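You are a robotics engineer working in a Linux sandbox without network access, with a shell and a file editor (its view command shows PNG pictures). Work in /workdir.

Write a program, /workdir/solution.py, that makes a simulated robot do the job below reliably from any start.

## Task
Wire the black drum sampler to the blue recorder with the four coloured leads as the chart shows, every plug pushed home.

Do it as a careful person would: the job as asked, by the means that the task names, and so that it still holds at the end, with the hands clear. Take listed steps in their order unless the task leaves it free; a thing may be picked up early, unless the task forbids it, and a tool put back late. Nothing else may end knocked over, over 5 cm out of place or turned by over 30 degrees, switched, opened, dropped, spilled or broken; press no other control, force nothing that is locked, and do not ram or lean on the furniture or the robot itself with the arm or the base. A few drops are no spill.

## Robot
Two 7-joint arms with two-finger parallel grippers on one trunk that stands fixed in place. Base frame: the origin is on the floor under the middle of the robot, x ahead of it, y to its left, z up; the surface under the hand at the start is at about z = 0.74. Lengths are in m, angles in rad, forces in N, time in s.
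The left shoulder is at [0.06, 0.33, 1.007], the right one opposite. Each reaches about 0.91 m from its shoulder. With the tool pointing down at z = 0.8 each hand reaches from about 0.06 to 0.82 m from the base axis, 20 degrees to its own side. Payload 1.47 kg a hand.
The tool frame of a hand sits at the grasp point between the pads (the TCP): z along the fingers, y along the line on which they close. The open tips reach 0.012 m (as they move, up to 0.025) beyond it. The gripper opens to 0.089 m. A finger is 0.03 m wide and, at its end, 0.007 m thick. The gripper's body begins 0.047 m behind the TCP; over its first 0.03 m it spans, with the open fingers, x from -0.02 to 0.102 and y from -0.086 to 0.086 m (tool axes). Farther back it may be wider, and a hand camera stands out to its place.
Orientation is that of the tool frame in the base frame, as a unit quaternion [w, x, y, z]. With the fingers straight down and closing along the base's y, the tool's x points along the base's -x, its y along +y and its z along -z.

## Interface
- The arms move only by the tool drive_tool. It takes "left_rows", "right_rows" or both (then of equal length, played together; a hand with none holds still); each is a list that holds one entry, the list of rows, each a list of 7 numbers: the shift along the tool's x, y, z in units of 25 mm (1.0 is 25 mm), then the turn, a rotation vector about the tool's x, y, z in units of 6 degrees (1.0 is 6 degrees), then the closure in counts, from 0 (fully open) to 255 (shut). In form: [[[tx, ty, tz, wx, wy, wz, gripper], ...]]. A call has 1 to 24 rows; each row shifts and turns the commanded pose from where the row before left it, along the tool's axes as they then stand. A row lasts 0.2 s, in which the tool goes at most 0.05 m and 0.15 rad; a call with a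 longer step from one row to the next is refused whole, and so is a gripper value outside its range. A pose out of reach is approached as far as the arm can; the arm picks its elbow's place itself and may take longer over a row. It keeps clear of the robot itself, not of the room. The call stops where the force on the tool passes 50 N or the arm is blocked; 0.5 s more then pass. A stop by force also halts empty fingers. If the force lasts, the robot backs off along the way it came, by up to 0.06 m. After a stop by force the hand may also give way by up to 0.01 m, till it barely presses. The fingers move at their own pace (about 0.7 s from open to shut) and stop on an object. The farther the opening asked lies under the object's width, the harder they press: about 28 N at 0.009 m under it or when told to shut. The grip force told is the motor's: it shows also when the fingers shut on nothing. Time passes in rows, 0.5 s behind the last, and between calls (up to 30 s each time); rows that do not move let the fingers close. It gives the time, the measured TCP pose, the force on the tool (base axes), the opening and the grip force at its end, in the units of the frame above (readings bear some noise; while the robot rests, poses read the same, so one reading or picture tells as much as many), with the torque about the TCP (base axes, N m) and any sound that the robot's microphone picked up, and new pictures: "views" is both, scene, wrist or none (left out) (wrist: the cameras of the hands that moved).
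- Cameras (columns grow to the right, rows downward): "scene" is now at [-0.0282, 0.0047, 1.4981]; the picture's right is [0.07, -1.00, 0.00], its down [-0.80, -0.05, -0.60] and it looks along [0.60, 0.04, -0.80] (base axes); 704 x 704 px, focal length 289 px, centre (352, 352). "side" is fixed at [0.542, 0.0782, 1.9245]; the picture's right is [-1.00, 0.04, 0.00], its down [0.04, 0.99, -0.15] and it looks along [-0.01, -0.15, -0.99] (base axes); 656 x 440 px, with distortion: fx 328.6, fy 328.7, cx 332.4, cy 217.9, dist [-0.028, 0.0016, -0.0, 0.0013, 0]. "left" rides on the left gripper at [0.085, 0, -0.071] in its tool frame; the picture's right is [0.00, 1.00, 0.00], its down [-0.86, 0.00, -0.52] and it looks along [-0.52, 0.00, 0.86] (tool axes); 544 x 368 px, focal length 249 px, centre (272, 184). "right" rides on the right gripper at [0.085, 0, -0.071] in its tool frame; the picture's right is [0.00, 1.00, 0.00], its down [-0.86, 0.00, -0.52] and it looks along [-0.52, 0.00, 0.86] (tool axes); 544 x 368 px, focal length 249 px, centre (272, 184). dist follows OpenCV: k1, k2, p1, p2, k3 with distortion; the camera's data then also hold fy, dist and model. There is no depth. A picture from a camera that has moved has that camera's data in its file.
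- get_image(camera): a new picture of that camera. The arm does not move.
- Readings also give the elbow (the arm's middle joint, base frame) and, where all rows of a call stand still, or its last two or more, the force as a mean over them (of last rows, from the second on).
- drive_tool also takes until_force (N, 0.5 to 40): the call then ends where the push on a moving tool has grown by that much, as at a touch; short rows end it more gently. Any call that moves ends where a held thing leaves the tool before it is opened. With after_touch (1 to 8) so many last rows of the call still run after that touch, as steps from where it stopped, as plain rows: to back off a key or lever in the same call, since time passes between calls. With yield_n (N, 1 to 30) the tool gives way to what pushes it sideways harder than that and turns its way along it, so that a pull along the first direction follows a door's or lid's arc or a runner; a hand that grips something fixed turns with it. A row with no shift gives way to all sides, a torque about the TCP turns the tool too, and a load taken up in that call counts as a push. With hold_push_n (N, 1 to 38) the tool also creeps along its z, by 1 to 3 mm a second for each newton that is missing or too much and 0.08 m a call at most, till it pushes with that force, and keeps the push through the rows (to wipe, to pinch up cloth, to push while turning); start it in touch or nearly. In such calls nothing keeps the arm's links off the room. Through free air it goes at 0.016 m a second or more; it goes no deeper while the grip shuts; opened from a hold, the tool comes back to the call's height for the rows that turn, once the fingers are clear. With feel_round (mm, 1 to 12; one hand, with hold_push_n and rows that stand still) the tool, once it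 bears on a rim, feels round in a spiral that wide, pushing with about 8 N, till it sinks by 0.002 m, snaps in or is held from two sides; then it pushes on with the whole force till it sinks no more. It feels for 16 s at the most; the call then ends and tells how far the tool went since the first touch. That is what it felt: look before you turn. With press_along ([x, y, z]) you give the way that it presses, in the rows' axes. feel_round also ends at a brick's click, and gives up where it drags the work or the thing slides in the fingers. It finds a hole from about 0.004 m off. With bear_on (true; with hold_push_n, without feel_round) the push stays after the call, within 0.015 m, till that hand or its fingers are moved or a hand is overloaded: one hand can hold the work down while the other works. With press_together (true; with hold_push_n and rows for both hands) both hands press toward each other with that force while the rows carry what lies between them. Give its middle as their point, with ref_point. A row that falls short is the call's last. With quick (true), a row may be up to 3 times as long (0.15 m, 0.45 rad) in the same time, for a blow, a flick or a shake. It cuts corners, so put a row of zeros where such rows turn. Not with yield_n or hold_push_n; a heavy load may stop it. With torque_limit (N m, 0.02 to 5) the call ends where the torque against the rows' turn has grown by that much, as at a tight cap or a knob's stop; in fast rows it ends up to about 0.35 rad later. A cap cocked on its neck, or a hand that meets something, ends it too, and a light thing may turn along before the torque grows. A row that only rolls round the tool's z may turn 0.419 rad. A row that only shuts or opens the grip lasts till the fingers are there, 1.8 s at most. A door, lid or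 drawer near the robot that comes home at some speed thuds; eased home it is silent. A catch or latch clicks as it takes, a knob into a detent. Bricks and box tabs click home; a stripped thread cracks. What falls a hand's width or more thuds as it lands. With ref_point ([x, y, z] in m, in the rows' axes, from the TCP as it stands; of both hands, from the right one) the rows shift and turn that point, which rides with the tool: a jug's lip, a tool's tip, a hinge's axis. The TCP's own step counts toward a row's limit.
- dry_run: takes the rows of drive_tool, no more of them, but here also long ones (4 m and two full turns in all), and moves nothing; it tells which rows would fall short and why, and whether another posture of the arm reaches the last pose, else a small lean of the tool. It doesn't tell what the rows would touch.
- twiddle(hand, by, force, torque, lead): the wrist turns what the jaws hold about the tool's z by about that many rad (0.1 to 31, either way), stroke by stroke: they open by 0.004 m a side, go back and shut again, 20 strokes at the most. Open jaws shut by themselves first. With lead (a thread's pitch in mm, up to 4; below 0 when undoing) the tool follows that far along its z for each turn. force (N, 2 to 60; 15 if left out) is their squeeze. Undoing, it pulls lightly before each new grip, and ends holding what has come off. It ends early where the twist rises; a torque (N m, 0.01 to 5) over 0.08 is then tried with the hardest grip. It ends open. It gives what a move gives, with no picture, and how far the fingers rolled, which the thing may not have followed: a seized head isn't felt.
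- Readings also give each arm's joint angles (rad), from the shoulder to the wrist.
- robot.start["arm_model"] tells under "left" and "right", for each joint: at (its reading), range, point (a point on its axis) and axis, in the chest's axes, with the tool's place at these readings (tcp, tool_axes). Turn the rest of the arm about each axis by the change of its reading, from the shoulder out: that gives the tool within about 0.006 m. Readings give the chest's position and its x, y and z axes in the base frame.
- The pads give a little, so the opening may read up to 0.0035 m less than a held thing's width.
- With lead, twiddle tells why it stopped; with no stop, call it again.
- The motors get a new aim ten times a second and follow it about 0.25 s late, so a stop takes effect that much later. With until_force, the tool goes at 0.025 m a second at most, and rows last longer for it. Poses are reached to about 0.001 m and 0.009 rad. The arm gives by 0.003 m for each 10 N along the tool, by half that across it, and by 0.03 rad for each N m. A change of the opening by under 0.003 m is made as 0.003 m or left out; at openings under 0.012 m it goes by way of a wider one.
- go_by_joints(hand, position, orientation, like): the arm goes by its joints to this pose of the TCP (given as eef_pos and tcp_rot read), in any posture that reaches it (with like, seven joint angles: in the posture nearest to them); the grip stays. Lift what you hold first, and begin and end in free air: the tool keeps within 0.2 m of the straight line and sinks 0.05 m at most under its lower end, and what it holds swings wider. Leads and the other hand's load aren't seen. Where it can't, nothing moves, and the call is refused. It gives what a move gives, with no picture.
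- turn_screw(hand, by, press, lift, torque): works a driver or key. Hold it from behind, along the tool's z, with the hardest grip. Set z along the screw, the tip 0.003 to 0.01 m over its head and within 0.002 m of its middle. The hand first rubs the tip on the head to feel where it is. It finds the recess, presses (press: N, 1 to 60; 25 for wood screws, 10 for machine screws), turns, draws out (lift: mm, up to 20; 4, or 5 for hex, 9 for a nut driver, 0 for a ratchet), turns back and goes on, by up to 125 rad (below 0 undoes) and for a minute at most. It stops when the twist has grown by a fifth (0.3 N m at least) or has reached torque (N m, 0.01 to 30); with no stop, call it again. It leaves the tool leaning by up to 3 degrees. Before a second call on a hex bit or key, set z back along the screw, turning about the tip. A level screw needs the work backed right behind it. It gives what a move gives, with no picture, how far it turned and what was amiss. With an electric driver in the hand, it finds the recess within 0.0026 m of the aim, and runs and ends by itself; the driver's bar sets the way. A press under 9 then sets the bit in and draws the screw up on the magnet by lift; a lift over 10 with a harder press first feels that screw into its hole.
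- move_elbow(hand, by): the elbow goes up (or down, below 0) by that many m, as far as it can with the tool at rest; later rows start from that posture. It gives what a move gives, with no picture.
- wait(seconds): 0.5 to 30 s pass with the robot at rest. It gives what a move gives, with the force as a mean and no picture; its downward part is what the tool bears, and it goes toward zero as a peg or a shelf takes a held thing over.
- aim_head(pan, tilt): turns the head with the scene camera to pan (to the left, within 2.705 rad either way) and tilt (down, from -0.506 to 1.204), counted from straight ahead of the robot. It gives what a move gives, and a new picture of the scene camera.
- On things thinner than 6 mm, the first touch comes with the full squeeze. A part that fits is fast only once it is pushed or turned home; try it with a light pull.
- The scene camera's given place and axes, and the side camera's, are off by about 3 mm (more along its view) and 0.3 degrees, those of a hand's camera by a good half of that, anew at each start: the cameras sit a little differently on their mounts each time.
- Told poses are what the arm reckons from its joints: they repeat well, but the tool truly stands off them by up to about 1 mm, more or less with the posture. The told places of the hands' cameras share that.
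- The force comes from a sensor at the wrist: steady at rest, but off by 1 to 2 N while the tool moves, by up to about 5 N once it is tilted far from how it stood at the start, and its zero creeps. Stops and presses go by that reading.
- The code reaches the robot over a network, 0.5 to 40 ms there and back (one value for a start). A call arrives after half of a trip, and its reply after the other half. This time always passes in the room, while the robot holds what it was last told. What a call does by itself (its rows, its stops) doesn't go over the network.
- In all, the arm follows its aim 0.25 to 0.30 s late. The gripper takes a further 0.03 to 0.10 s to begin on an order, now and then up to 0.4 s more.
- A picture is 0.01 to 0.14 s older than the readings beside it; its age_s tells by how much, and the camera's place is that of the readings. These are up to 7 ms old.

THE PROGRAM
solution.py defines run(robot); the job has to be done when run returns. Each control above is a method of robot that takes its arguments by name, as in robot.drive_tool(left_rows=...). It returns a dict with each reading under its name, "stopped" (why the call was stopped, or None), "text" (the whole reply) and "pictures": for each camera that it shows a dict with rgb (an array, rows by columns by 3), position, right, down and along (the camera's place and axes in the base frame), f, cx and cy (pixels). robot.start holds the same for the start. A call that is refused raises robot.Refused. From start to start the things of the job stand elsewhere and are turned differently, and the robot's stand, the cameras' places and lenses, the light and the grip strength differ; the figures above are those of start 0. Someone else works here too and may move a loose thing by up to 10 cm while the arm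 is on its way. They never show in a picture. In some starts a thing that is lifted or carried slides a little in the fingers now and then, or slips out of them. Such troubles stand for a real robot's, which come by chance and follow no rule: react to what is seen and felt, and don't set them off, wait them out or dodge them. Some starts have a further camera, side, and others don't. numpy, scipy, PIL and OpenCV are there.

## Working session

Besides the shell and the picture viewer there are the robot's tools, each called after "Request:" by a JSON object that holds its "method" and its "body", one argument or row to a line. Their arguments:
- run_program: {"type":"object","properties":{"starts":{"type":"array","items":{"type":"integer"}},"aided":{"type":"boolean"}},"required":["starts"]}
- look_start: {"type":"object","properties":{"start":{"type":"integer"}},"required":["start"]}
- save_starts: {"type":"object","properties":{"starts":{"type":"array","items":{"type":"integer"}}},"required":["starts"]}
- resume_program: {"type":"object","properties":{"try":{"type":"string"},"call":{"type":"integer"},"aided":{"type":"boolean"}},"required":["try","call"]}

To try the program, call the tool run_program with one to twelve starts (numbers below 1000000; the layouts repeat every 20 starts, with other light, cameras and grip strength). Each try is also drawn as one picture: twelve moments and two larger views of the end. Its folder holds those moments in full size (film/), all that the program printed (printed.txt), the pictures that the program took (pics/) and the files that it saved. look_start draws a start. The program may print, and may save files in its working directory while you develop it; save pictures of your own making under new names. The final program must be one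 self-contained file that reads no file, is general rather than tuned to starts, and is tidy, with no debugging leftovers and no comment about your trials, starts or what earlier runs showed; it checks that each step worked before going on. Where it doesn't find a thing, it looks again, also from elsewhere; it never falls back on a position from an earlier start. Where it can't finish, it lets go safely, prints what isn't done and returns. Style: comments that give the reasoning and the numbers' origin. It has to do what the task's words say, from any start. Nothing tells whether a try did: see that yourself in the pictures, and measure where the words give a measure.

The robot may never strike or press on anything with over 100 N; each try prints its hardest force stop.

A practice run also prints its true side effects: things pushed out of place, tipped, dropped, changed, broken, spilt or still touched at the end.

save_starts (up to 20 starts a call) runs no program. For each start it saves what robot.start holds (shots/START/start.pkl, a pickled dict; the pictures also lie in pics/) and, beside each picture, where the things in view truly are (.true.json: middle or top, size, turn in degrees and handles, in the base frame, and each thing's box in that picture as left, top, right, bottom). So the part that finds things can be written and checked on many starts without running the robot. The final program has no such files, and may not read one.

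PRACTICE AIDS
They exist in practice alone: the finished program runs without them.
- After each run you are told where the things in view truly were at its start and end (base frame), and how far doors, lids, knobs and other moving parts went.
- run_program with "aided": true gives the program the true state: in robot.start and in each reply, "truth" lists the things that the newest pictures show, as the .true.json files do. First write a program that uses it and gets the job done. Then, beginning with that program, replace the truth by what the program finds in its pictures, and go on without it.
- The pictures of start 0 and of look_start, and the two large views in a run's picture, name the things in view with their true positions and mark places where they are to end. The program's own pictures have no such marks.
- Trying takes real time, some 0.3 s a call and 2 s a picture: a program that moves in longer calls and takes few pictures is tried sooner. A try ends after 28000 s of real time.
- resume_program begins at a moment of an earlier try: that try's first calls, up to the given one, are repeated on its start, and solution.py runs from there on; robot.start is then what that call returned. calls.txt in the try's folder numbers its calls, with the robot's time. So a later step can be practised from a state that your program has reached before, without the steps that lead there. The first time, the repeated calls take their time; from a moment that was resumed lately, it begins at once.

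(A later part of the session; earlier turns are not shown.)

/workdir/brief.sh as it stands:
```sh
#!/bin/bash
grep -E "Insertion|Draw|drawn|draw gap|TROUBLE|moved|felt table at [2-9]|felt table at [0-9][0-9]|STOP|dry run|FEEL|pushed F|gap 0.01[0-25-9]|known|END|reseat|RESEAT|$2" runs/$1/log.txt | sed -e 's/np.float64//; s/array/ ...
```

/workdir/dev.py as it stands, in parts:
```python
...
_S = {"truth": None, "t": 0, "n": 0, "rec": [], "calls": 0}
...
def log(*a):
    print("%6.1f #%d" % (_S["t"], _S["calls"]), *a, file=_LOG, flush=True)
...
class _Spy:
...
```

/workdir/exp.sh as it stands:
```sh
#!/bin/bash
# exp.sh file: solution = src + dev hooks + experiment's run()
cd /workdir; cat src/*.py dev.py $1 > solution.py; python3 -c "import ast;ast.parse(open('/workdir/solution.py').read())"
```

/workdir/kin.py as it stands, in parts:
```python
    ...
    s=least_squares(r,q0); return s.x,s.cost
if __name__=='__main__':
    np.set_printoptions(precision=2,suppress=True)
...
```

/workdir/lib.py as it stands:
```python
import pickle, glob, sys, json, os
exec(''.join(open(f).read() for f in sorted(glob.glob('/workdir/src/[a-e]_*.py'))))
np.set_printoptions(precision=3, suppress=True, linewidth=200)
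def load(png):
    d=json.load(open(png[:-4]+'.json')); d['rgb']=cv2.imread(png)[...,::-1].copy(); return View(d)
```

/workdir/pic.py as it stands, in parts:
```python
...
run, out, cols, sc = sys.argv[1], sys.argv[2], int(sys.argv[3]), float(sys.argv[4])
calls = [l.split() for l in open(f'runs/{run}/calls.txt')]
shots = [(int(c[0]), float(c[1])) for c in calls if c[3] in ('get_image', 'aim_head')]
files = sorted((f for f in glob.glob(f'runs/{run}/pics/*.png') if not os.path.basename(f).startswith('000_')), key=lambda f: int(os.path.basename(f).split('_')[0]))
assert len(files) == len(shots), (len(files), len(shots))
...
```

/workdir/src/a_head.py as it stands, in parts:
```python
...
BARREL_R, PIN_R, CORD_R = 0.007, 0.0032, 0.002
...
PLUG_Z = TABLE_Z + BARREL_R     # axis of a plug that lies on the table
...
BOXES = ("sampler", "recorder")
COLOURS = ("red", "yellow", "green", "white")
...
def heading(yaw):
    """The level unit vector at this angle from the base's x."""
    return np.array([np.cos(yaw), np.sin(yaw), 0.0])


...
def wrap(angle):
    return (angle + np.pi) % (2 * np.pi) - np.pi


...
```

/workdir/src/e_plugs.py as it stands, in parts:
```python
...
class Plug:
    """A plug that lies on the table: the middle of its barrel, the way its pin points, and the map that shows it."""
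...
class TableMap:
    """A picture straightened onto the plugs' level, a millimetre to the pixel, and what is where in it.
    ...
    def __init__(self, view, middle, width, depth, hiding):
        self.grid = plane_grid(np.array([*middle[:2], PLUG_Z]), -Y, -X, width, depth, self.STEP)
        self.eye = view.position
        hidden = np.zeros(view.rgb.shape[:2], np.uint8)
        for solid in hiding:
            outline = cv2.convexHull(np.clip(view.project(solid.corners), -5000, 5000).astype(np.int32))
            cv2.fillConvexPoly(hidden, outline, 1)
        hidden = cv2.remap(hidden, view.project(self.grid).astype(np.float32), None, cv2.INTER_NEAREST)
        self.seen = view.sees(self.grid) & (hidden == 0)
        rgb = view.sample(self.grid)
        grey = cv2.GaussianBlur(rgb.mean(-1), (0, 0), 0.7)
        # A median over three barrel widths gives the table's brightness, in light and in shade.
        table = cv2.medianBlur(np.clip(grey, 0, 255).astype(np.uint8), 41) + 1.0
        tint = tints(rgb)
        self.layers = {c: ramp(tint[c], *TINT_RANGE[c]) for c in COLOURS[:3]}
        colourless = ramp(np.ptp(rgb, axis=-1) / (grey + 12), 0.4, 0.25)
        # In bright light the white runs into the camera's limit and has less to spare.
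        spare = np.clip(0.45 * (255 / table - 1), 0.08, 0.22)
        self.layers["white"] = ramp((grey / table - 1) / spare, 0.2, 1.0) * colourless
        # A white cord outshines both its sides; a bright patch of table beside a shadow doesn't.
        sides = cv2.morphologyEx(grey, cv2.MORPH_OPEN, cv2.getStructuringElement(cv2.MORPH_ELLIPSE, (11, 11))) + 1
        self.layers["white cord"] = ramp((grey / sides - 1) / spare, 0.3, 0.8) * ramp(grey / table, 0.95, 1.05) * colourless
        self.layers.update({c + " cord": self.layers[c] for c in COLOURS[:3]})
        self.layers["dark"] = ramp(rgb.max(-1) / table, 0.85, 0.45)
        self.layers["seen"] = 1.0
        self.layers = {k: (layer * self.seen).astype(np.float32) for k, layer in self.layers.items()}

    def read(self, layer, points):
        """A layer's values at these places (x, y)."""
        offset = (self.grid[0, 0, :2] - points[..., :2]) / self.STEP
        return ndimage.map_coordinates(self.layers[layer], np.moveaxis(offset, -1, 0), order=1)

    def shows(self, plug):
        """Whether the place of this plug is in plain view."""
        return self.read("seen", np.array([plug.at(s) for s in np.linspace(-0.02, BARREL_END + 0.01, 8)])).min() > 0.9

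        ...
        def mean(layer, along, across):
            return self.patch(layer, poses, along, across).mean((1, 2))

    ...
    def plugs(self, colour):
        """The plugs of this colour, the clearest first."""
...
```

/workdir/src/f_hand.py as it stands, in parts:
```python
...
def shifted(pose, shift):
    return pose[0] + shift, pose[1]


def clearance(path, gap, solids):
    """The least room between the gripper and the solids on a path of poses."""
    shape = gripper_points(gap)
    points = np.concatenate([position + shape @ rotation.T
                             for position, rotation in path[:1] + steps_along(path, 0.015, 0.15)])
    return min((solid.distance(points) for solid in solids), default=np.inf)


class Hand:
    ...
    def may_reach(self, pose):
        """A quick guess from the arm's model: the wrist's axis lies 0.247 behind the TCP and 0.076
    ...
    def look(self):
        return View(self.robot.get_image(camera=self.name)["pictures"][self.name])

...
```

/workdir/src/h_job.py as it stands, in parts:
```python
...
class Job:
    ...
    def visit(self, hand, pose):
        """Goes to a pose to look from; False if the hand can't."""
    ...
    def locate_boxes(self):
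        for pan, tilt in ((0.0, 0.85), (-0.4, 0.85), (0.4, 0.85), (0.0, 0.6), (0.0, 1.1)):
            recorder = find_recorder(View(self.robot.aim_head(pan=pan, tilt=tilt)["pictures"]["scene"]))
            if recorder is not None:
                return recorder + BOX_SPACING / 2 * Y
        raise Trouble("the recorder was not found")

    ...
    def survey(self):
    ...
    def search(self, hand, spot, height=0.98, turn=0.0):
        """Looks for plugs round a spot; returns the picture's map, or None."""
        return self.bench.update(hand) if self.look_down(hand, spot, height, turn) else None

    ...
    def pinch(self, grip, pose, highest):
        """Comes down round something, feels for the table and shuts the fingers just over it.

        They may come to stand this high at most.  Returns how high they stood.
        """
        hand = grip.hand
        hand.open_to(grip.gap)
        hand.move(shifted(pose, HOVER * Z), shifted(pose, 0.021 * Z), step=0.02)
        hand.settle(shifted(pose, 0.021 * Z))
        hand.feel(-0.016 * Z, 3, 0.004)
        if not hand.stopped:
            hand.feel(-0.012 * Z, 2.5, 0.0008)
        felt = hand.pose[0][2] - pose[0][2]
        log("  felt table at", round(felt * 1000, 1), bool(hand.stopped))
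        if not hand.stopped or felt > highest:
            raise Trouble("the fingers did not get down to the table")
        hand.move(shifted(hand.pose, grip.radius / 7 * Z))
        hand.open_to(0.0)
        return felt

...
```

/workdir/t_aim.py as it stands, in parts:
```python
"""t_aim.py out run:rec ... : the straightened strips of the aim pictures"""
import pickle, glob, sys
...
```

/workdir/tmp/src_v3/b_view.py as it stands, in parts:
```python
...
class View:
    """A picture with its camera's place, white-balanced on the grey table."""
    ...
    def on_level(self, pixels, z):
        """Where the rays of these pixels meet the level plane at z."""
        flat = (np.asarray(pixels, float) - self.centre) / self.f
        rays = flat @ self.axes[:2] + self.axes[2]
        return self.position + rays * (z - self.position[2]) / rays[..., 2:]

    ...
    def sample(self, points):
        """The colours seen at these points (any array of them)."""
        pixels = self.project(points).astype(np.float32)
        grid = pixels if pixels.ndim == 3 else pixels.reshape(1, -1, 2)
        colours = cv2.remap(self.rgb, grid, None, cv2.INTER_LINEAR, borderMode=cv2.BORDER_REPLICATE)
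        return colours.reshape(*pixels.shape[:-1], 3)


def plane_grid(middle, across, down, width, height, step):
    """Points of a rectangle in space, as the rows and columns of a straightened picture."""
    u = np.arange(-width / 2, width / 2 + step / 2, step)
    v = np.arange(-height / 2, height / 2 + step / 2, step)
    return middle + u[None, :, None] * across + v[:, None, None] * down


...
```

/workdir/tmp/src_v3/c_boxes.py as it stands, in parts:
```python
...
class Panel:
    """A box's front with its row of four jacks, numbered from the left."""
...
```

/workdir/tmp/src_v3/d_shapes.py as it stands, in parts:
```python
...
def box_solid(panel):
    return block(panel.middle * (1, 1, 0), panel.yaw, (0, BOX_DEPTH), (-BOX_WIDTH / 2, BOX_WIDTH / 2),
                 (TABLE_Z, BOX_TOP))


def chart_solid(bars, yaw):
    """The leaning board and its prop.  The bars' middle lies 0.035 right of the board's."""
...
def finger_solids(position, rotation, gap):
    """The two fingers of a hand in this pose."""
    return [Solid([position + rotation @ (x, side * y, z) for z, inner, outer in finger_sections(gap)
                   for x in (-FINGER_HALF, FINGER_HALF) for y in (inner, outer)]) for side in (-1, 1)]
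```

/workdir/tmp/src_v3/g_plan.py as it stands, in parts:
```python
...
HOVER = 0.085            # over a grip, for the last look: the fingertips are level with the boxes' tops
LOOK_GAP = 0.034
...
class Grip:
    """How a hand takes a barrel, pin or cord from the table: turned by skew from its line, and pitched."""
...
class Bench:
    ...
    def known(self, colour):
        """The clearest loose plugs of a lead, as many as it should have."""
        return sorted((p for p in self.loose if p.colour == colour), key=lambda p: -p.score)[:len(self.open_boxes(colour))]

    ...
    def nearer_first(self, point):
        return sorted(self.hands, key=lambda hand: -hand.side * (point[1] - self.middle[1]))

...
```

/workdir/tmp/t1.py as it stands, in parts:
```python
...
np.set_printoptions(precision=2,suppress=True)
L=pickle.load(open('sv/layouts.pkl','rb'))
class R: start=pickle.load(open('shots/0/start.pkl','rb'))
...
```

View /workdir/tmp/m.png

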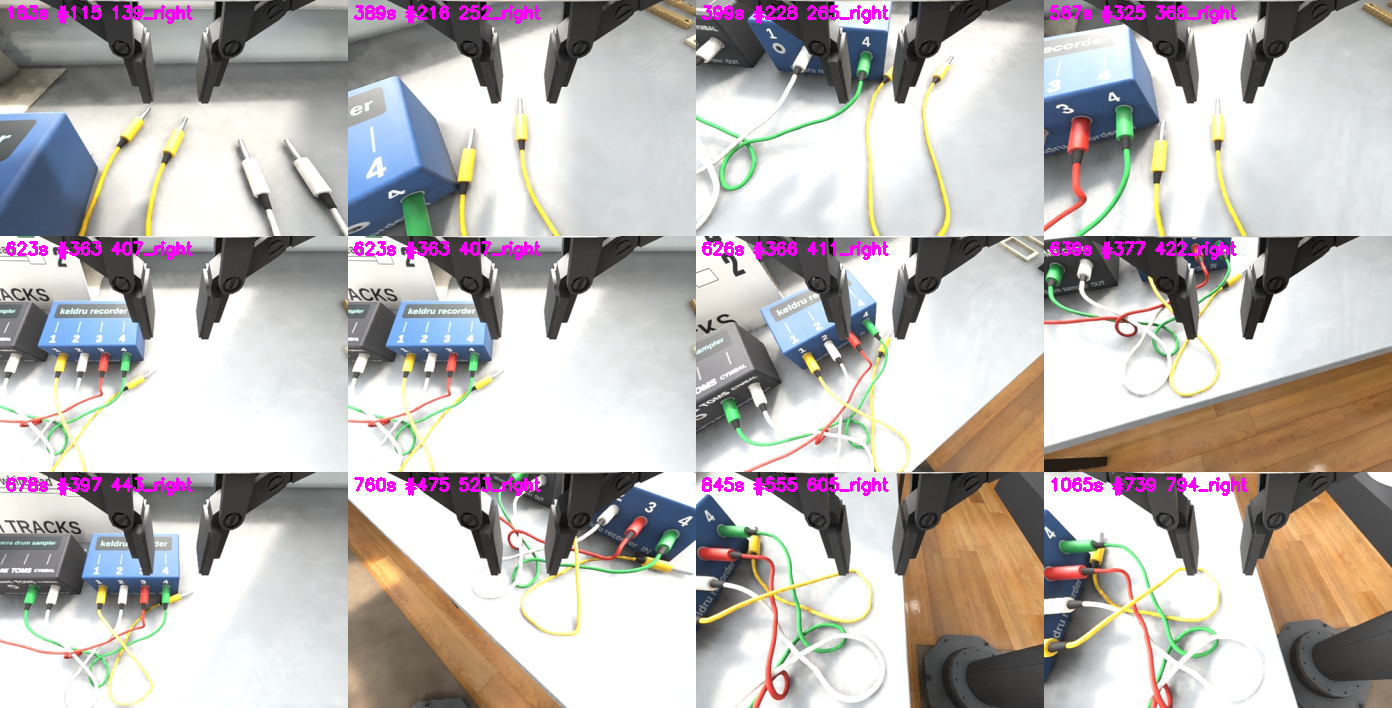

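```bash
cd /workdir && cat > t_reg.py <<'EOF'
"""t_reg.py tag gains... : plug detection on all hand pictures that show untouched leads"""
from lib import *
import re, multiprocessing as mp
cv2.setNumThreads(1)
L=pickle.load(open('sv/layouts.pkl','rb'))
def items():
    out=[]
    for run in sorted(glob.glob('runs/0*')):
        n=int(run.split('/')[1][:3]); s=int(run.split('start')[1])
        if n<14 or n in (16,18,19) or not os.path.exists(run+'/log.txt'): continue
        calls=[l.split() for l in open(run+'/calls.txt')]
        shots=[float(c[1]) for c in calls if c[3] in ('get_image','aim_head')]
        files=sorted((f for f in glob.glob(run+'/pics/*.png') if not os.path.basename(f).startswith('000_')),key=lambda f:int(os.path.basename(f).split('_')[0]))
        if len(files)!=len(shots): continue
        touched={}; cur=None
        for l in open(run+'/log.txt'):
            w=l.split()
            if len(w)>4 and w[2] in COLOURS and w[3] in BOXES: cur=w[2]
            if 'felt table' in l and cur not in touched: touched[cur]=float(w[0])-8
        for f,t in zip(files,shots):
            if 'scene' in f: continue
            d=json.load(open(f[:-4]+'.json'))
            if d['along'][2]>-0.6 or d['position'][2]<0.89: continue
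            # same side leads drag each other
            cols=[c for c in COLOURS if t<touched.get(c,1e9)]
            if cols: out.append((f,s%20,cols,t<min(touched.values(),default=1e9)))
    return out
def table_for(f,s,gain):
    d=json.load(open(f[:-4]+'.json')); im=cv2.imread(f)[...,::-1].astype(np.float32)*gain
    if gain<1: im+=np.random.RandomState(0).randn(*im.shape)*1.5
    d['rgb']=im.clip(0,255).round().astype(np.uint8); v=View(d)
    C=np.array([[0,1,0],[-.86,0,-.52],[-.52,0,.86]]); C/=np.linalg.norm(C,axis=1)[:,None]
    R=v.axes.T@C; p=v.position-R@[0.085,0,-0.071]
    solids=[box_solid(Panel(*q)) for q in L[s]['panels'].values()]+[chart_solid(L[s]['chart']+[-0.02,-0.035,0.023],0)]
    return v,TableMap(v,v.on_level(v.centre,PLUG_Z),0.64,0.64,solids+finger_solids(p,R,0.034))
def one(a):
    (f,s,cols,fresh),gain=a; v,t=table_for(f,s,gain); res=[]
    for c in cols:
        P=t.plugs(c); used=set()
        for col,cen,yaw in L[s]['plugs']:
            if col!=c: continue
            tp=Plug(c,np.array([*(cen-0.008*heading(yaw))[:2],PLUG_Z]),yaw,t)
            m=[p for p in P if np.linalg.norm(p.middle-tp.middle)<0.016 and abs(wrap(p.yaw-yaw))<0.5]
            dist=np.linalg.norm(v.position-tp.middle)
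            if m: used.add(id(m[0]))
            if not t.shows(tp) or dist>0.36: continue
            if m: e=m[0].middle-tp.middle; res.append(('hit',f,s,gain,c,fresh,tp.middle,yaw,m[0].score,e@heading(yaw)*1e3,np.cross(heading(yaw),e)[2]*1e3,np.degrees(wrap(m[0].yaw-yaw)),dist))
            else: res.append(('miss',f,s,gain,c,fresh,tp.middle,yaw,0,0,0,0,dist))
        res+=[('false',f,s,gain,c,fresh,p.middle,p.yaw,p.score,0,0,0,0) for p in P if id(p) not in used]
    return res
def report(R):
    for g in sorted({r[3] for r in R}):
        for c in COLOURS:
            H=np.array([r[8:] for r in R if r[0]=='hit' and r[3]==g and r[4]==c]); n=lambda k:sum(r[0]==k and r[3]==g and r[4]==c for r in R); nf=lambda k:sum(r[0]==k and r[3]==g and r[4]==c and r[5] for r in R)
            print('gain %.1f %-6s hit %d miss %d (fresh %d) false %d (%d) score p5 %.2f | along p90 %.1f >4: %d | across p90 %.1f >3.5: %d | yaw p90 %.1f >6: %d'%(g,c,len(H),n('miss'),nf('miss'),n('false'),nf('false'),np.percentile(H[:,0],5),np.percentile(abs(H[:,1]),90),(abs(H[:,1])>4).sum(),np.percentile(abs(H[:,2]),90),(abs(H[:,2])>3.5).sum(),np.percentile(abs(H[:,3]),90),(abs(H[:,3])>6).sum()))
if __name__=='__main__':
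    I=items(); I=[i for i in I if i[3]] if os.environ.get('FRESH') else I; print(len(I),'pictures')
    with mp.Pool(2) as p: R=sum(p.map(one,[(i,float(g)) for g in sys.argv[2:] for i in I],8),[])
    pickle.dump(R,open('tmp/reg_%s.pkl'%sys.argv[1],'wb')); report(R)
EOF
time FRESH=1 OMP_NUM_THREADS=1 python3 t_reg.py base 0.55 1 1.35
```

```text
232 pictures
gain 0.6 red    hit 55 miss 0 (fresh 0) false 0 (0) score p5 0.53 | along p90 2.4 >4: 2 | across p90 2.2 >3.5: 1 | yaw p90 2.2 >6: 0
gain 0.6 yellow hit 79 miss 10 (fresh 10) false 0 (0) score p5 0.48 | along p90 3.1 >4: 1 | across p90 2.7 >3.5: 5 | yaw p90 2.4 >6: 0
gain 0.6 green  hit 109 miss 24 (fresh 24) false 0 (0) score p5 0.48 | along p90 4.1 >4: 12 | across p90 2.6 >3.5: 3 | yaw p90 3.7 >6: 2
gain 0.6 white  hit 41 miss 5 (fresh 5) false 7 (7) score p5 0.73 | along p90 3.1 >4: 0 | across p90 3.3 >3.5: 3 | yaw p90 3.2 >6: 1
gain 1.0 red    hit 55 miss 0 (fresh 0) false 0 (0) score p5 0.51 | along p90 2.4 >4: 2 | across p90 2.2 >3.5: 1 | yaw p90 2.2 >6: 0
gain 1.0 yellow hit 78 miss 11 (fresh 11) false 0 (0) score p5 0.50 | along p90 3.0 >4: 1 | across p90 2.6 >3.5: 5 | yaw p90 2.4 >6: 0
gain 1.0 green  hit 105 miss 28 (fresh 28) false 0 (0) score p5 0.51 | along p90 4.1 >4: 11 | across p90 2.6 >3.5: 3 | yaw p90 3.7 >6: 1
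gain 1.0 white  hit 46 miss 0 (fresh 0) false 9 (9) score p5 0.77 | along p90 3.2 >4: 1 | across p90 3.3 >3.5: 4 | yaw p90 3.1 >6: 1
gain 1.4 red    hit 54 miss 1 (fresh 1) false 0 (0) score p5 0.49 | along p90 2.3 >4: 2 | across p90 2.2 >3.5: 1 | yaw p90 2.1 >6: 0
gain 1.4 yellow hit 66 miss 23 (fresh 23) false 0 (0) score p5 0.48 | along p90 3.2 >4: 4 | across p90 4.4 >3.5: 10 | yaw p90 3.3 >6: 1
gain 1.4 green  hit 104 miss 29 (fresh 29) false 0 (0) score p5 0.46 | along p90 3.9 >4: 10 | across p90 2.7 >3.5: 4 | yaw p90 3.3 >6: 0
gain 1.4 white  hit 29 miss 17 (fresh 17) false 2 (2) score p5 0.76 | along p90 2.7 >4: 0 | across p90 3.1 >3.5: 0 | yaw p90 3.6 >6: 0
real	2m50.880s
user	5m3.223s
sys	0m28.678s
```

```bash
cd /workdir && cat > t_regshow.py <<'EOF'
"""t_regshow.py tag 'filter expr' : crops (picture | colour layer | dark)"""
from t_reg import *
R=[r for r in pickle.load(open('tmp/reg_%s.pkl'%sys.argv[1],'rb')) if eval(sys.argv[2],dict(k=r[0],g=r[3],c=r[4],sc=r[8],al=r[9],ac=r[10],ya=r[11],d=r[12],fresh=r[5]))]
print(len(R)); N=int(sys.argv[3]) if len(sys.argv)>3 else 40
R=R[::max(1,-(-len(R)//N))]; ims=[]
for r in R:
    v,t=table_for(r[1],r[2],r[3]); g=plane_grid(r[6],-heading(r[7]+np.pi/2),-heading(r[7]),0.042,0.12,0.00075)
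    row=[v.sample(g),np.stack([t.read(r[4],g),t.read(r[4],g),t.read('dark',g)],-1)*255]
    im=np.hstack(row).clip(0,255).astype(np.uint8)[...,::-1].copy()
    cv2.putText(im,'%s/%s %s'%(r[1].split('start')[1].split('/')[0],r[1].split('/')[-1][:3],r[0][0]),(0,11),0,.38,(255,0,255),1)
    cv2.putText(im,'%.2f d%.2f g%.1f'%(r[8],r[12],r[3]),(0,156),0,.36,(255,0,255),1); ims.append(im)
while len(ims)%12: ims.append(ims[0]*0)
cv2.imwrite('tmp/m.png',np.vstack([np.hstack(ims[i:i+12]) for i in range(0,len(ims),12)]))
EOF
python3 t_regshow.py base 'g==1 and k!="hit"' 48
```

```text
48
```

View /workdir/tmp/m.png

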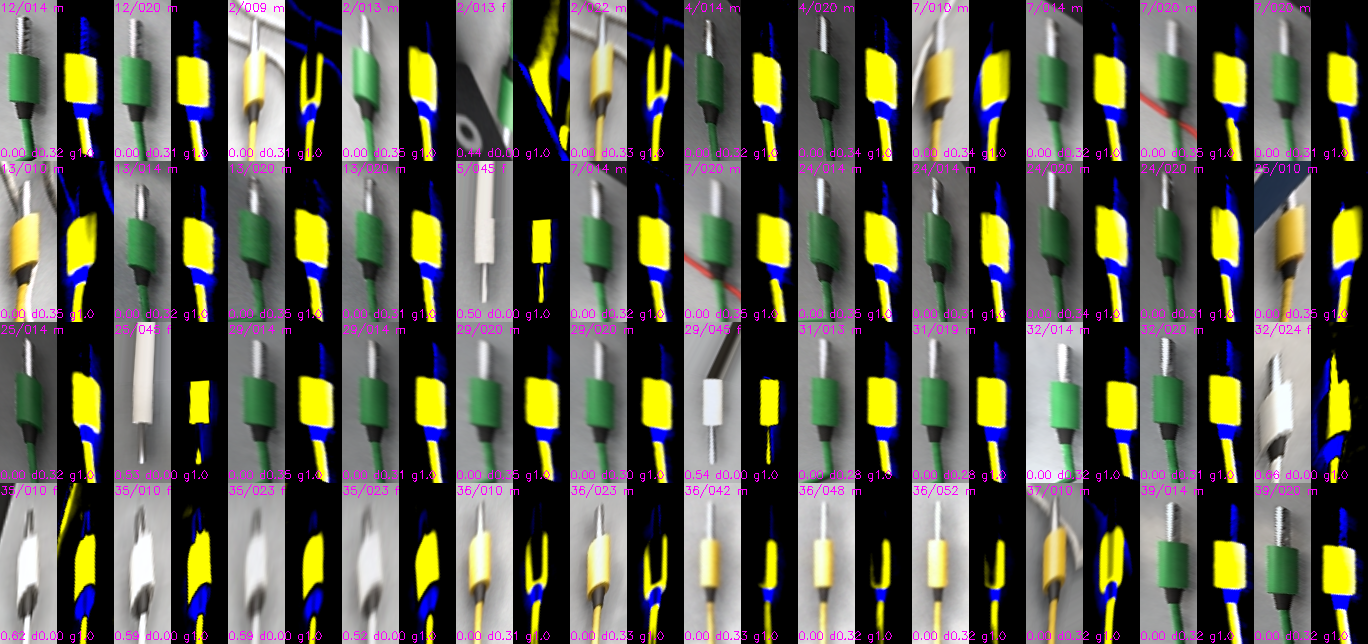

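Request:
{"method": "save_starts", "body": {
  "starts": [1000,1001,1002,1003,1004,1005,1006,1007,1008,1009,1010,1011,1012,1013,1014,1015,1016,1017,1018,1019]
}}

```text
shots/1000: start.pkl, pics/000_scene.true.json, pics/000_right.true.json, pics/000_left.true.json, pics/000_side.true.json
shots/1001: start.pkl, pics/000_scene.true.json, pics/000_right.true.json, pics/000_left.true.json, pics/000_side.true.json
shots/1002: start.pkl, pics/000_scene.true.json, pics/000_right.true.json, pics/000_left.true.json, pics/000_side.true.json
shots/1003: start.pkl, pics/000_scene.true.json, pics/000_right.true.json, pics/000_left.true.json, pics/000_side.true.json
shots/1004: start.pkl, pics/000_scene.true.json, pics/000_right.true.json, pics/000_left.true.json, pics/000_side.true.json
shots/1005: start.pkl, pics/000_scene.true.json, pics/000_right.true.json, pics/000_left.true.json, pics/000_side.true.json
shots/1006: start.pkl, pics/000_scene.true.json, pics/000_right.true.json, pics/000_left.true.json, pics/000_side.true.json
shots/1007: start.pkl, pics/000_scene.true.json, pics/000_right.true.json, pics/000_left.true.json, pics/000_side.true.json
shots/1008: start.pkl, pics/000_scene.true.json, pics/000_right.true.json, pics/000_left.true.json, pics/000_side.true.json
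shots/1009: start.pkl, pics/000_scene.true.json, pics/000_right.true.json, pics/000_left.true.json, pics/000_side.true.json
shots/1010: start.pkl, pics/000_scene.true.json, pics/000_right.true.json, pics/000_left.true.json, pics/000_side.true.json
shots/1011: start.pkl, pics/000_scene.true.json, pics/000_right.true.json, pics/000_left.true.json, pics/000_side.true.json
shots/1012: start.pkl, pics/000_scene.true.json, pics/000_right.true.json, pics/000_left.true.json, pics/000_side.true.json
shots/1013: start.pkl, pics/000_scene.true.json, pics/000_right.true.json, pics/000_left.true.json, pics/000_side.true.json
shots/1014: start.pkl, pics/000_scene.true.json, pics/000_right.true.json, pics/000_left.true.json, pics/000_side.true.json
shots/1015: start.pkl, pics/000_scene.true.json, pics/000_right.true.json, pics/000_left.true.json, pics/000_side.true.json
shots/1016: start.pkl, pics/000_scene.true.json, pics/000_right.true.json, pics/000_left.true.json, pics/000_side.true.json
shots/1017: start.pkl, pics/000_scene.true.json, pics/000_right.true.json, pics/000_left.true.json, pics/000_side.true.json
shots/1018: start.pkl, pics/000_scene.true.json, pics/000_right.true.json, pics/000_left.true.json, pics/000_side.true.json
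shots/1019: start.pkl, pics/000_scene.true.json, pics/000_right.true.json, pics/000_left.true.json, pics/000_side.true.json
```

Request:
{"method": "save_starts", "body": {
  "starts": [1020,1021,1022,1023,1024,1025,1026,1027,1028,1029,1030,1031,1032,1033,1034,1035,1036,1037,1038,1039]
}}

```text
shots/1020: start.pkl, pics/000_scene.true.json, pics/000_right.true.json, pics/000_left.true.json, pics/000_side.true.json
shots/1021: start.pkl, pics/000_scene.true.json, pics/000_right.true.json, pics/000_left.true.json, pics/000_side.true.json
shots/1022: start.pkl, pics/000_scene.true.json, pics/000_right.true.json, pics/000_left.true.json, pics/000_side.true.json
shots/1023: start.pkl, pics/000_scene.true.json, pics/000_right.true.json, pics/000_left.true.json, pics/000_side.true.json
shots/1024: start.pkl, pics/000_scene.true.json, pics/000_right.true.json, pics/000_left.true.json, pics/000_side.true.json
shots/1025: start.pkl, pics/000_scene.true.json, pics/000_right.true.json, pics/000_left.true.json, pics/000_side.true.json
shots/1026: start.pkl, pics/000_scene.true.json, pics/000_right.true.json, pics/000_left.true.json, pics/000_side.true.json
shots/1027: start.pkl, pics/000_scene.true.json, pics/000_right.true.json, pics/000_left.true.json, pics/000_side.true.json
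shots/1028: start.pkl, pics/000_scene.true.json, pics/000_right.true.json, pics/000_left.true.json, pics/000_side.true.json
shots/1029: start.pkl, pics/000_scene.true.json, pics/000_right.true.json, pics/000_left.true.json, pics/000_side.true.json
shots/1030: start.pkl, pics/000_scene.true.json, pics/000_right.true.json, pics/000_left.true.json, pics/000_side.true.json
shots/1031: start.pkl, pics/000_scene.true.json, pics/000_right.true.json, pics/000_left.true.json, pics/000_side.true.json
shots/1032: start.pkl, pics/000_scene.true.json, pics/000_right.true.json, pics/000_left.true.json, pics/000_side.true.json
shots/1033: start.pkl, pics/000_scene.true.json, pics/000_right.true.json, pics/000_left.true.json, pics/000_side.true.json
shots/1034: start.pkl, pics/000_scene.true.json, pics/000_right.true.json, pics/000_left.true.json, pics/000_side.true.json
shots/1035: start.pkl, pics/000_scene.true.json, pics/000_right.true.json, pics/000_left.true.json, pics/000_side.true.json
shots/1036: start.pkl, pics/000_scene.true.json, pics/000_right.true.json, pics/000_left.true.json, pics/000_side.true.json
shots/1037: start.pkl, pics/000_scene.true.json, pics/000_right.true.json, pics/000_left.true.json, pics/000_side.true.json
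shots/1038: start.pkl, pics/000_scene.true.json, pics/000_right.true.json, pics/000_left.true.json, pics/000_side.true.json
shots/1039: start.pkl, pics/000_scene.true.json, pics/000_right.true.json, pics/000_left.true.json, pics/000_side.true.json
```

Request:
{"method": "save_starts", "body": {
  "starts": [1040,1041,1042,1043,1044,1045,1046,1047,1048,1049,1050,1051,1052,1053,1054,1055,1056,1057,1058,1059]
}}

```text
shots/1040: start.pkl, pics/000_scene.true.json, pics/000_right.true.json, pics/000_left.true.json, pics/000_side.true.json
shots/1041: start.pkl, pics/000_scene.true.json, pics/000_right.true.json, pics/000_left.true.json, pics/000_side.true.json
shots/1042: start.pkl, pics/000_scene.true.json, pics/000_right.true.json, pics/000_left.true.json, pics/000_side.true.json
shots/1043: start.pkl, pics/000_scene.true.json, pics/000_right.true.json, pics/000_left.true.json, pics/000_side.true.json
shots/1044: start.pkl, pics/000_scene.true.json, pics/000_right.true.json, pics/000_left.true.json, pics/000_side.true.json
shots/1045: start.pkl, pics/000_scene.true.json, pics/000_right.true.json, pics/000_left.true.json, pics/000_side.true.json
shots/1046: start.pkl, pics/000_scene.true.json, pics/000_right.true.json, pics/000_left.true.json, pics/000_side.true.json
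shots/1047: start.pkl, pics/000_scene.true.json, pics/000_right.true.json, pics/000_left.true.json, pics/000_side.true.json
shots/1048: start.pkl, pics/000_scene.true.json, pics/000_right.true.json, pics/000_left.true.json, pics/000_side.true.json
shots/1049: start.pkl, pics/000_scene.true.json, pics/000_right.true.json, pics/000_left.true.json, pics/000_side.true.json
shots/1050: start.pkl, pics/000_scene.true.json, pics/000_right.true.json, pics/000_left.true.json, pics/000_side.true.json
shots/1051: start.pkl, pics/000_scene.true.json, pics/000_right.true.json, pics/000_left.true.json, pics/000_side.true.json
shots/1052: start.pkl, pics/000_scene.true.json, pics/000_right.true.json, pics/000_left.true.json, pics/000_side.true.json
shots/1053: start.pkl, pics/000_scene.true.json, pics/000_right.true.json, pics/000_left.true.json, pics/000_side.true.json
shots/1054: start.pkl, pics/000_scene.true.json, pics/000_right.true.json, pics/000_left.true.json, pics/000_side.true.json
shots/1055: start.pkl, pics/000_scene.true.json, pics/000_right.true.json, pics/000_left.true.json, pics/000_side.true.json
shots/1056: start.pkl, pics/000_scene.true.json, pics/000_right.true.json, pics/000_left.true.json, pics/000_side.true.json
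shots/1057: start.pkl, pics/000_scene.true.json, pics/000_right.true.json, pics/000_left.true.json, pics/000_side.true.json
shots/1058: start.pkl, pics/000_scene.true.json, pics/000_right.true.json, pics/000_left.true.json, pics/000_side.true.json
shots/1059: start.pkl, pics/000_scene.true.json, pics/000_right.true.json, pics/000_left.true.json, pics/000_side.true.json
```

```bash
cd /workdir && python3 - <<'EOF'
import cv2, numpy as np
ims=[]
for s in range(1000,1060):
    im=cv2.imread(f'shots/{s}/pics/000_right.png')[::-1,::-1]
    b=(im.min(-1)>=245).mean()
    im=cv2.resize(im,(170,115),interpolation=cv2.INTER_AREA); cv2.putText(im,'%d %.2f'%(s,b),(2,12),0,.4,(255,0,255),1); ims.append(im)
ims+=[ims[0]*0]*4
cv2.imwrite('tmp/m.png',np.vstack([np.hstack(ims[i:i+8]) for i in range(0,64,8)]))
EOF
```

```text
(no output)
```

View /workdir/tmp/m.png

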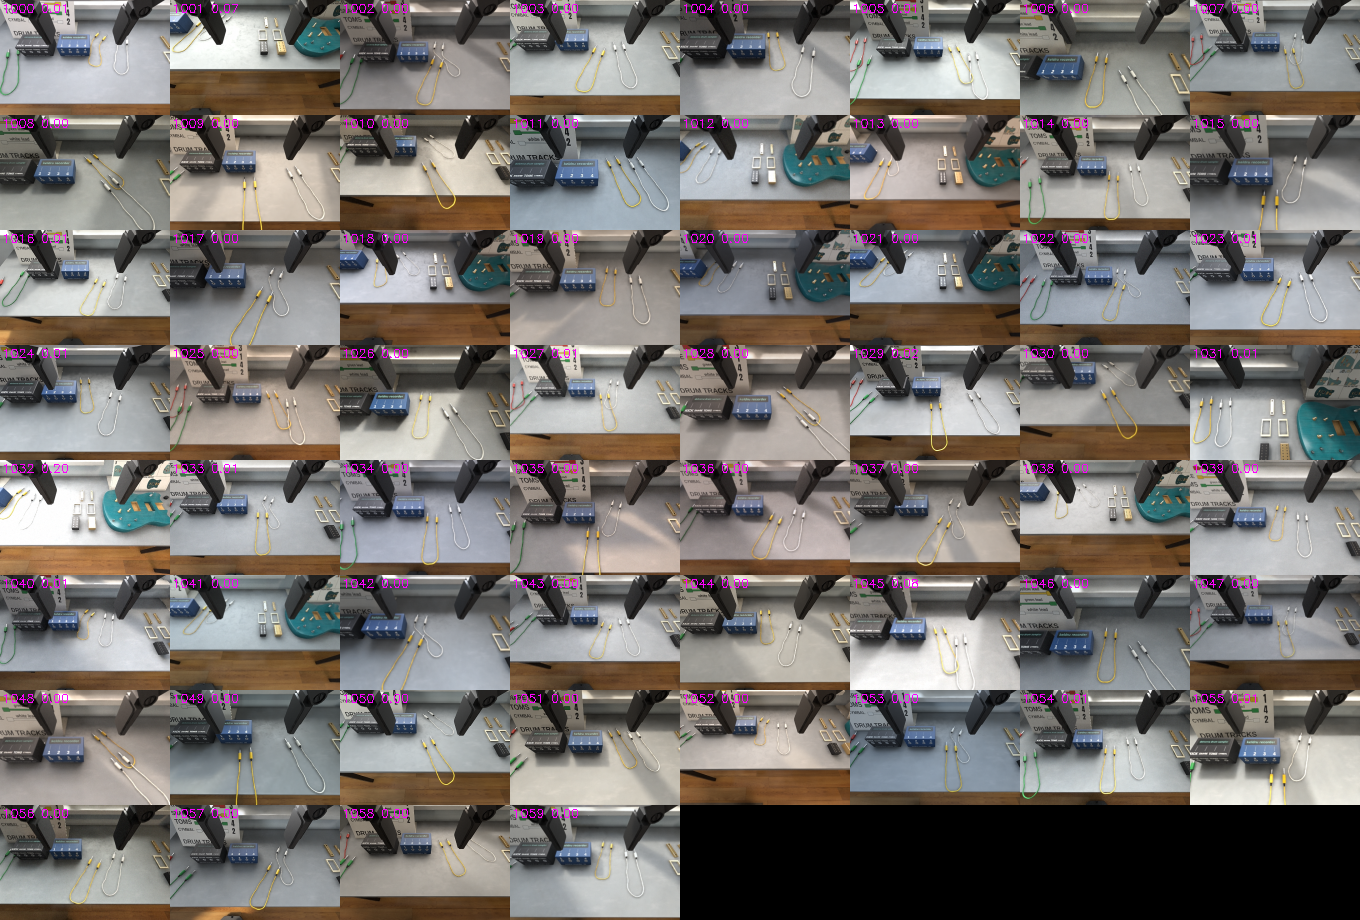

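```bash
cd /workdir && cat > tmp/e_looks.py <<'EOF'

def run(robot):
    job = Job(_Spy(robot)); bench = job.bench; T = {}
    try: job.survey()
    except Trouble as t:
        print("SURVEY", t); return
    log("wiring", bench.wiring)
    for hand, x in itertools.product(job.hands, (-0.07, 0.13)):
        job.search(hand, bench.middle + (x, hand.side * 0.33, 0))
        for t in _S["truth"] or []:
            if t["name"].endswith("plug"): T[t["name"], round(t["centre"][1], 2)] = t
    log("known", [len(bench.known(c)) for c in COLOURS])
    for i, t in enumerate(sorted(T.values(), key=lambda t: t["centre"][1])):
        yaw = np.radians(t["yaw"] + 90); point = np.array(t["centre"]) - 0.014 * heading(yaw)
        hand = bench.nearer_first(point)[0]
        for skew, pitch in ((0, 0), (0.4, 0.14), (-0.4, 0.14), (0, 0.28)):
            pose = shifted(Grip(hand, BARREL_R, skew, pitch).pose(point, yaw), HOVER * Z)
            if clearance([pose], LOOK_GAP, bench.solids) > 0.01 and hand.may_reach(pose) and job.visit(hand, pose):
                hand.look()
                if not t["name"].startswith("white") or skew: break
    log("END")
EOF
./exp.sh tmp/e_looks.py
```

```text
(no output)
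```

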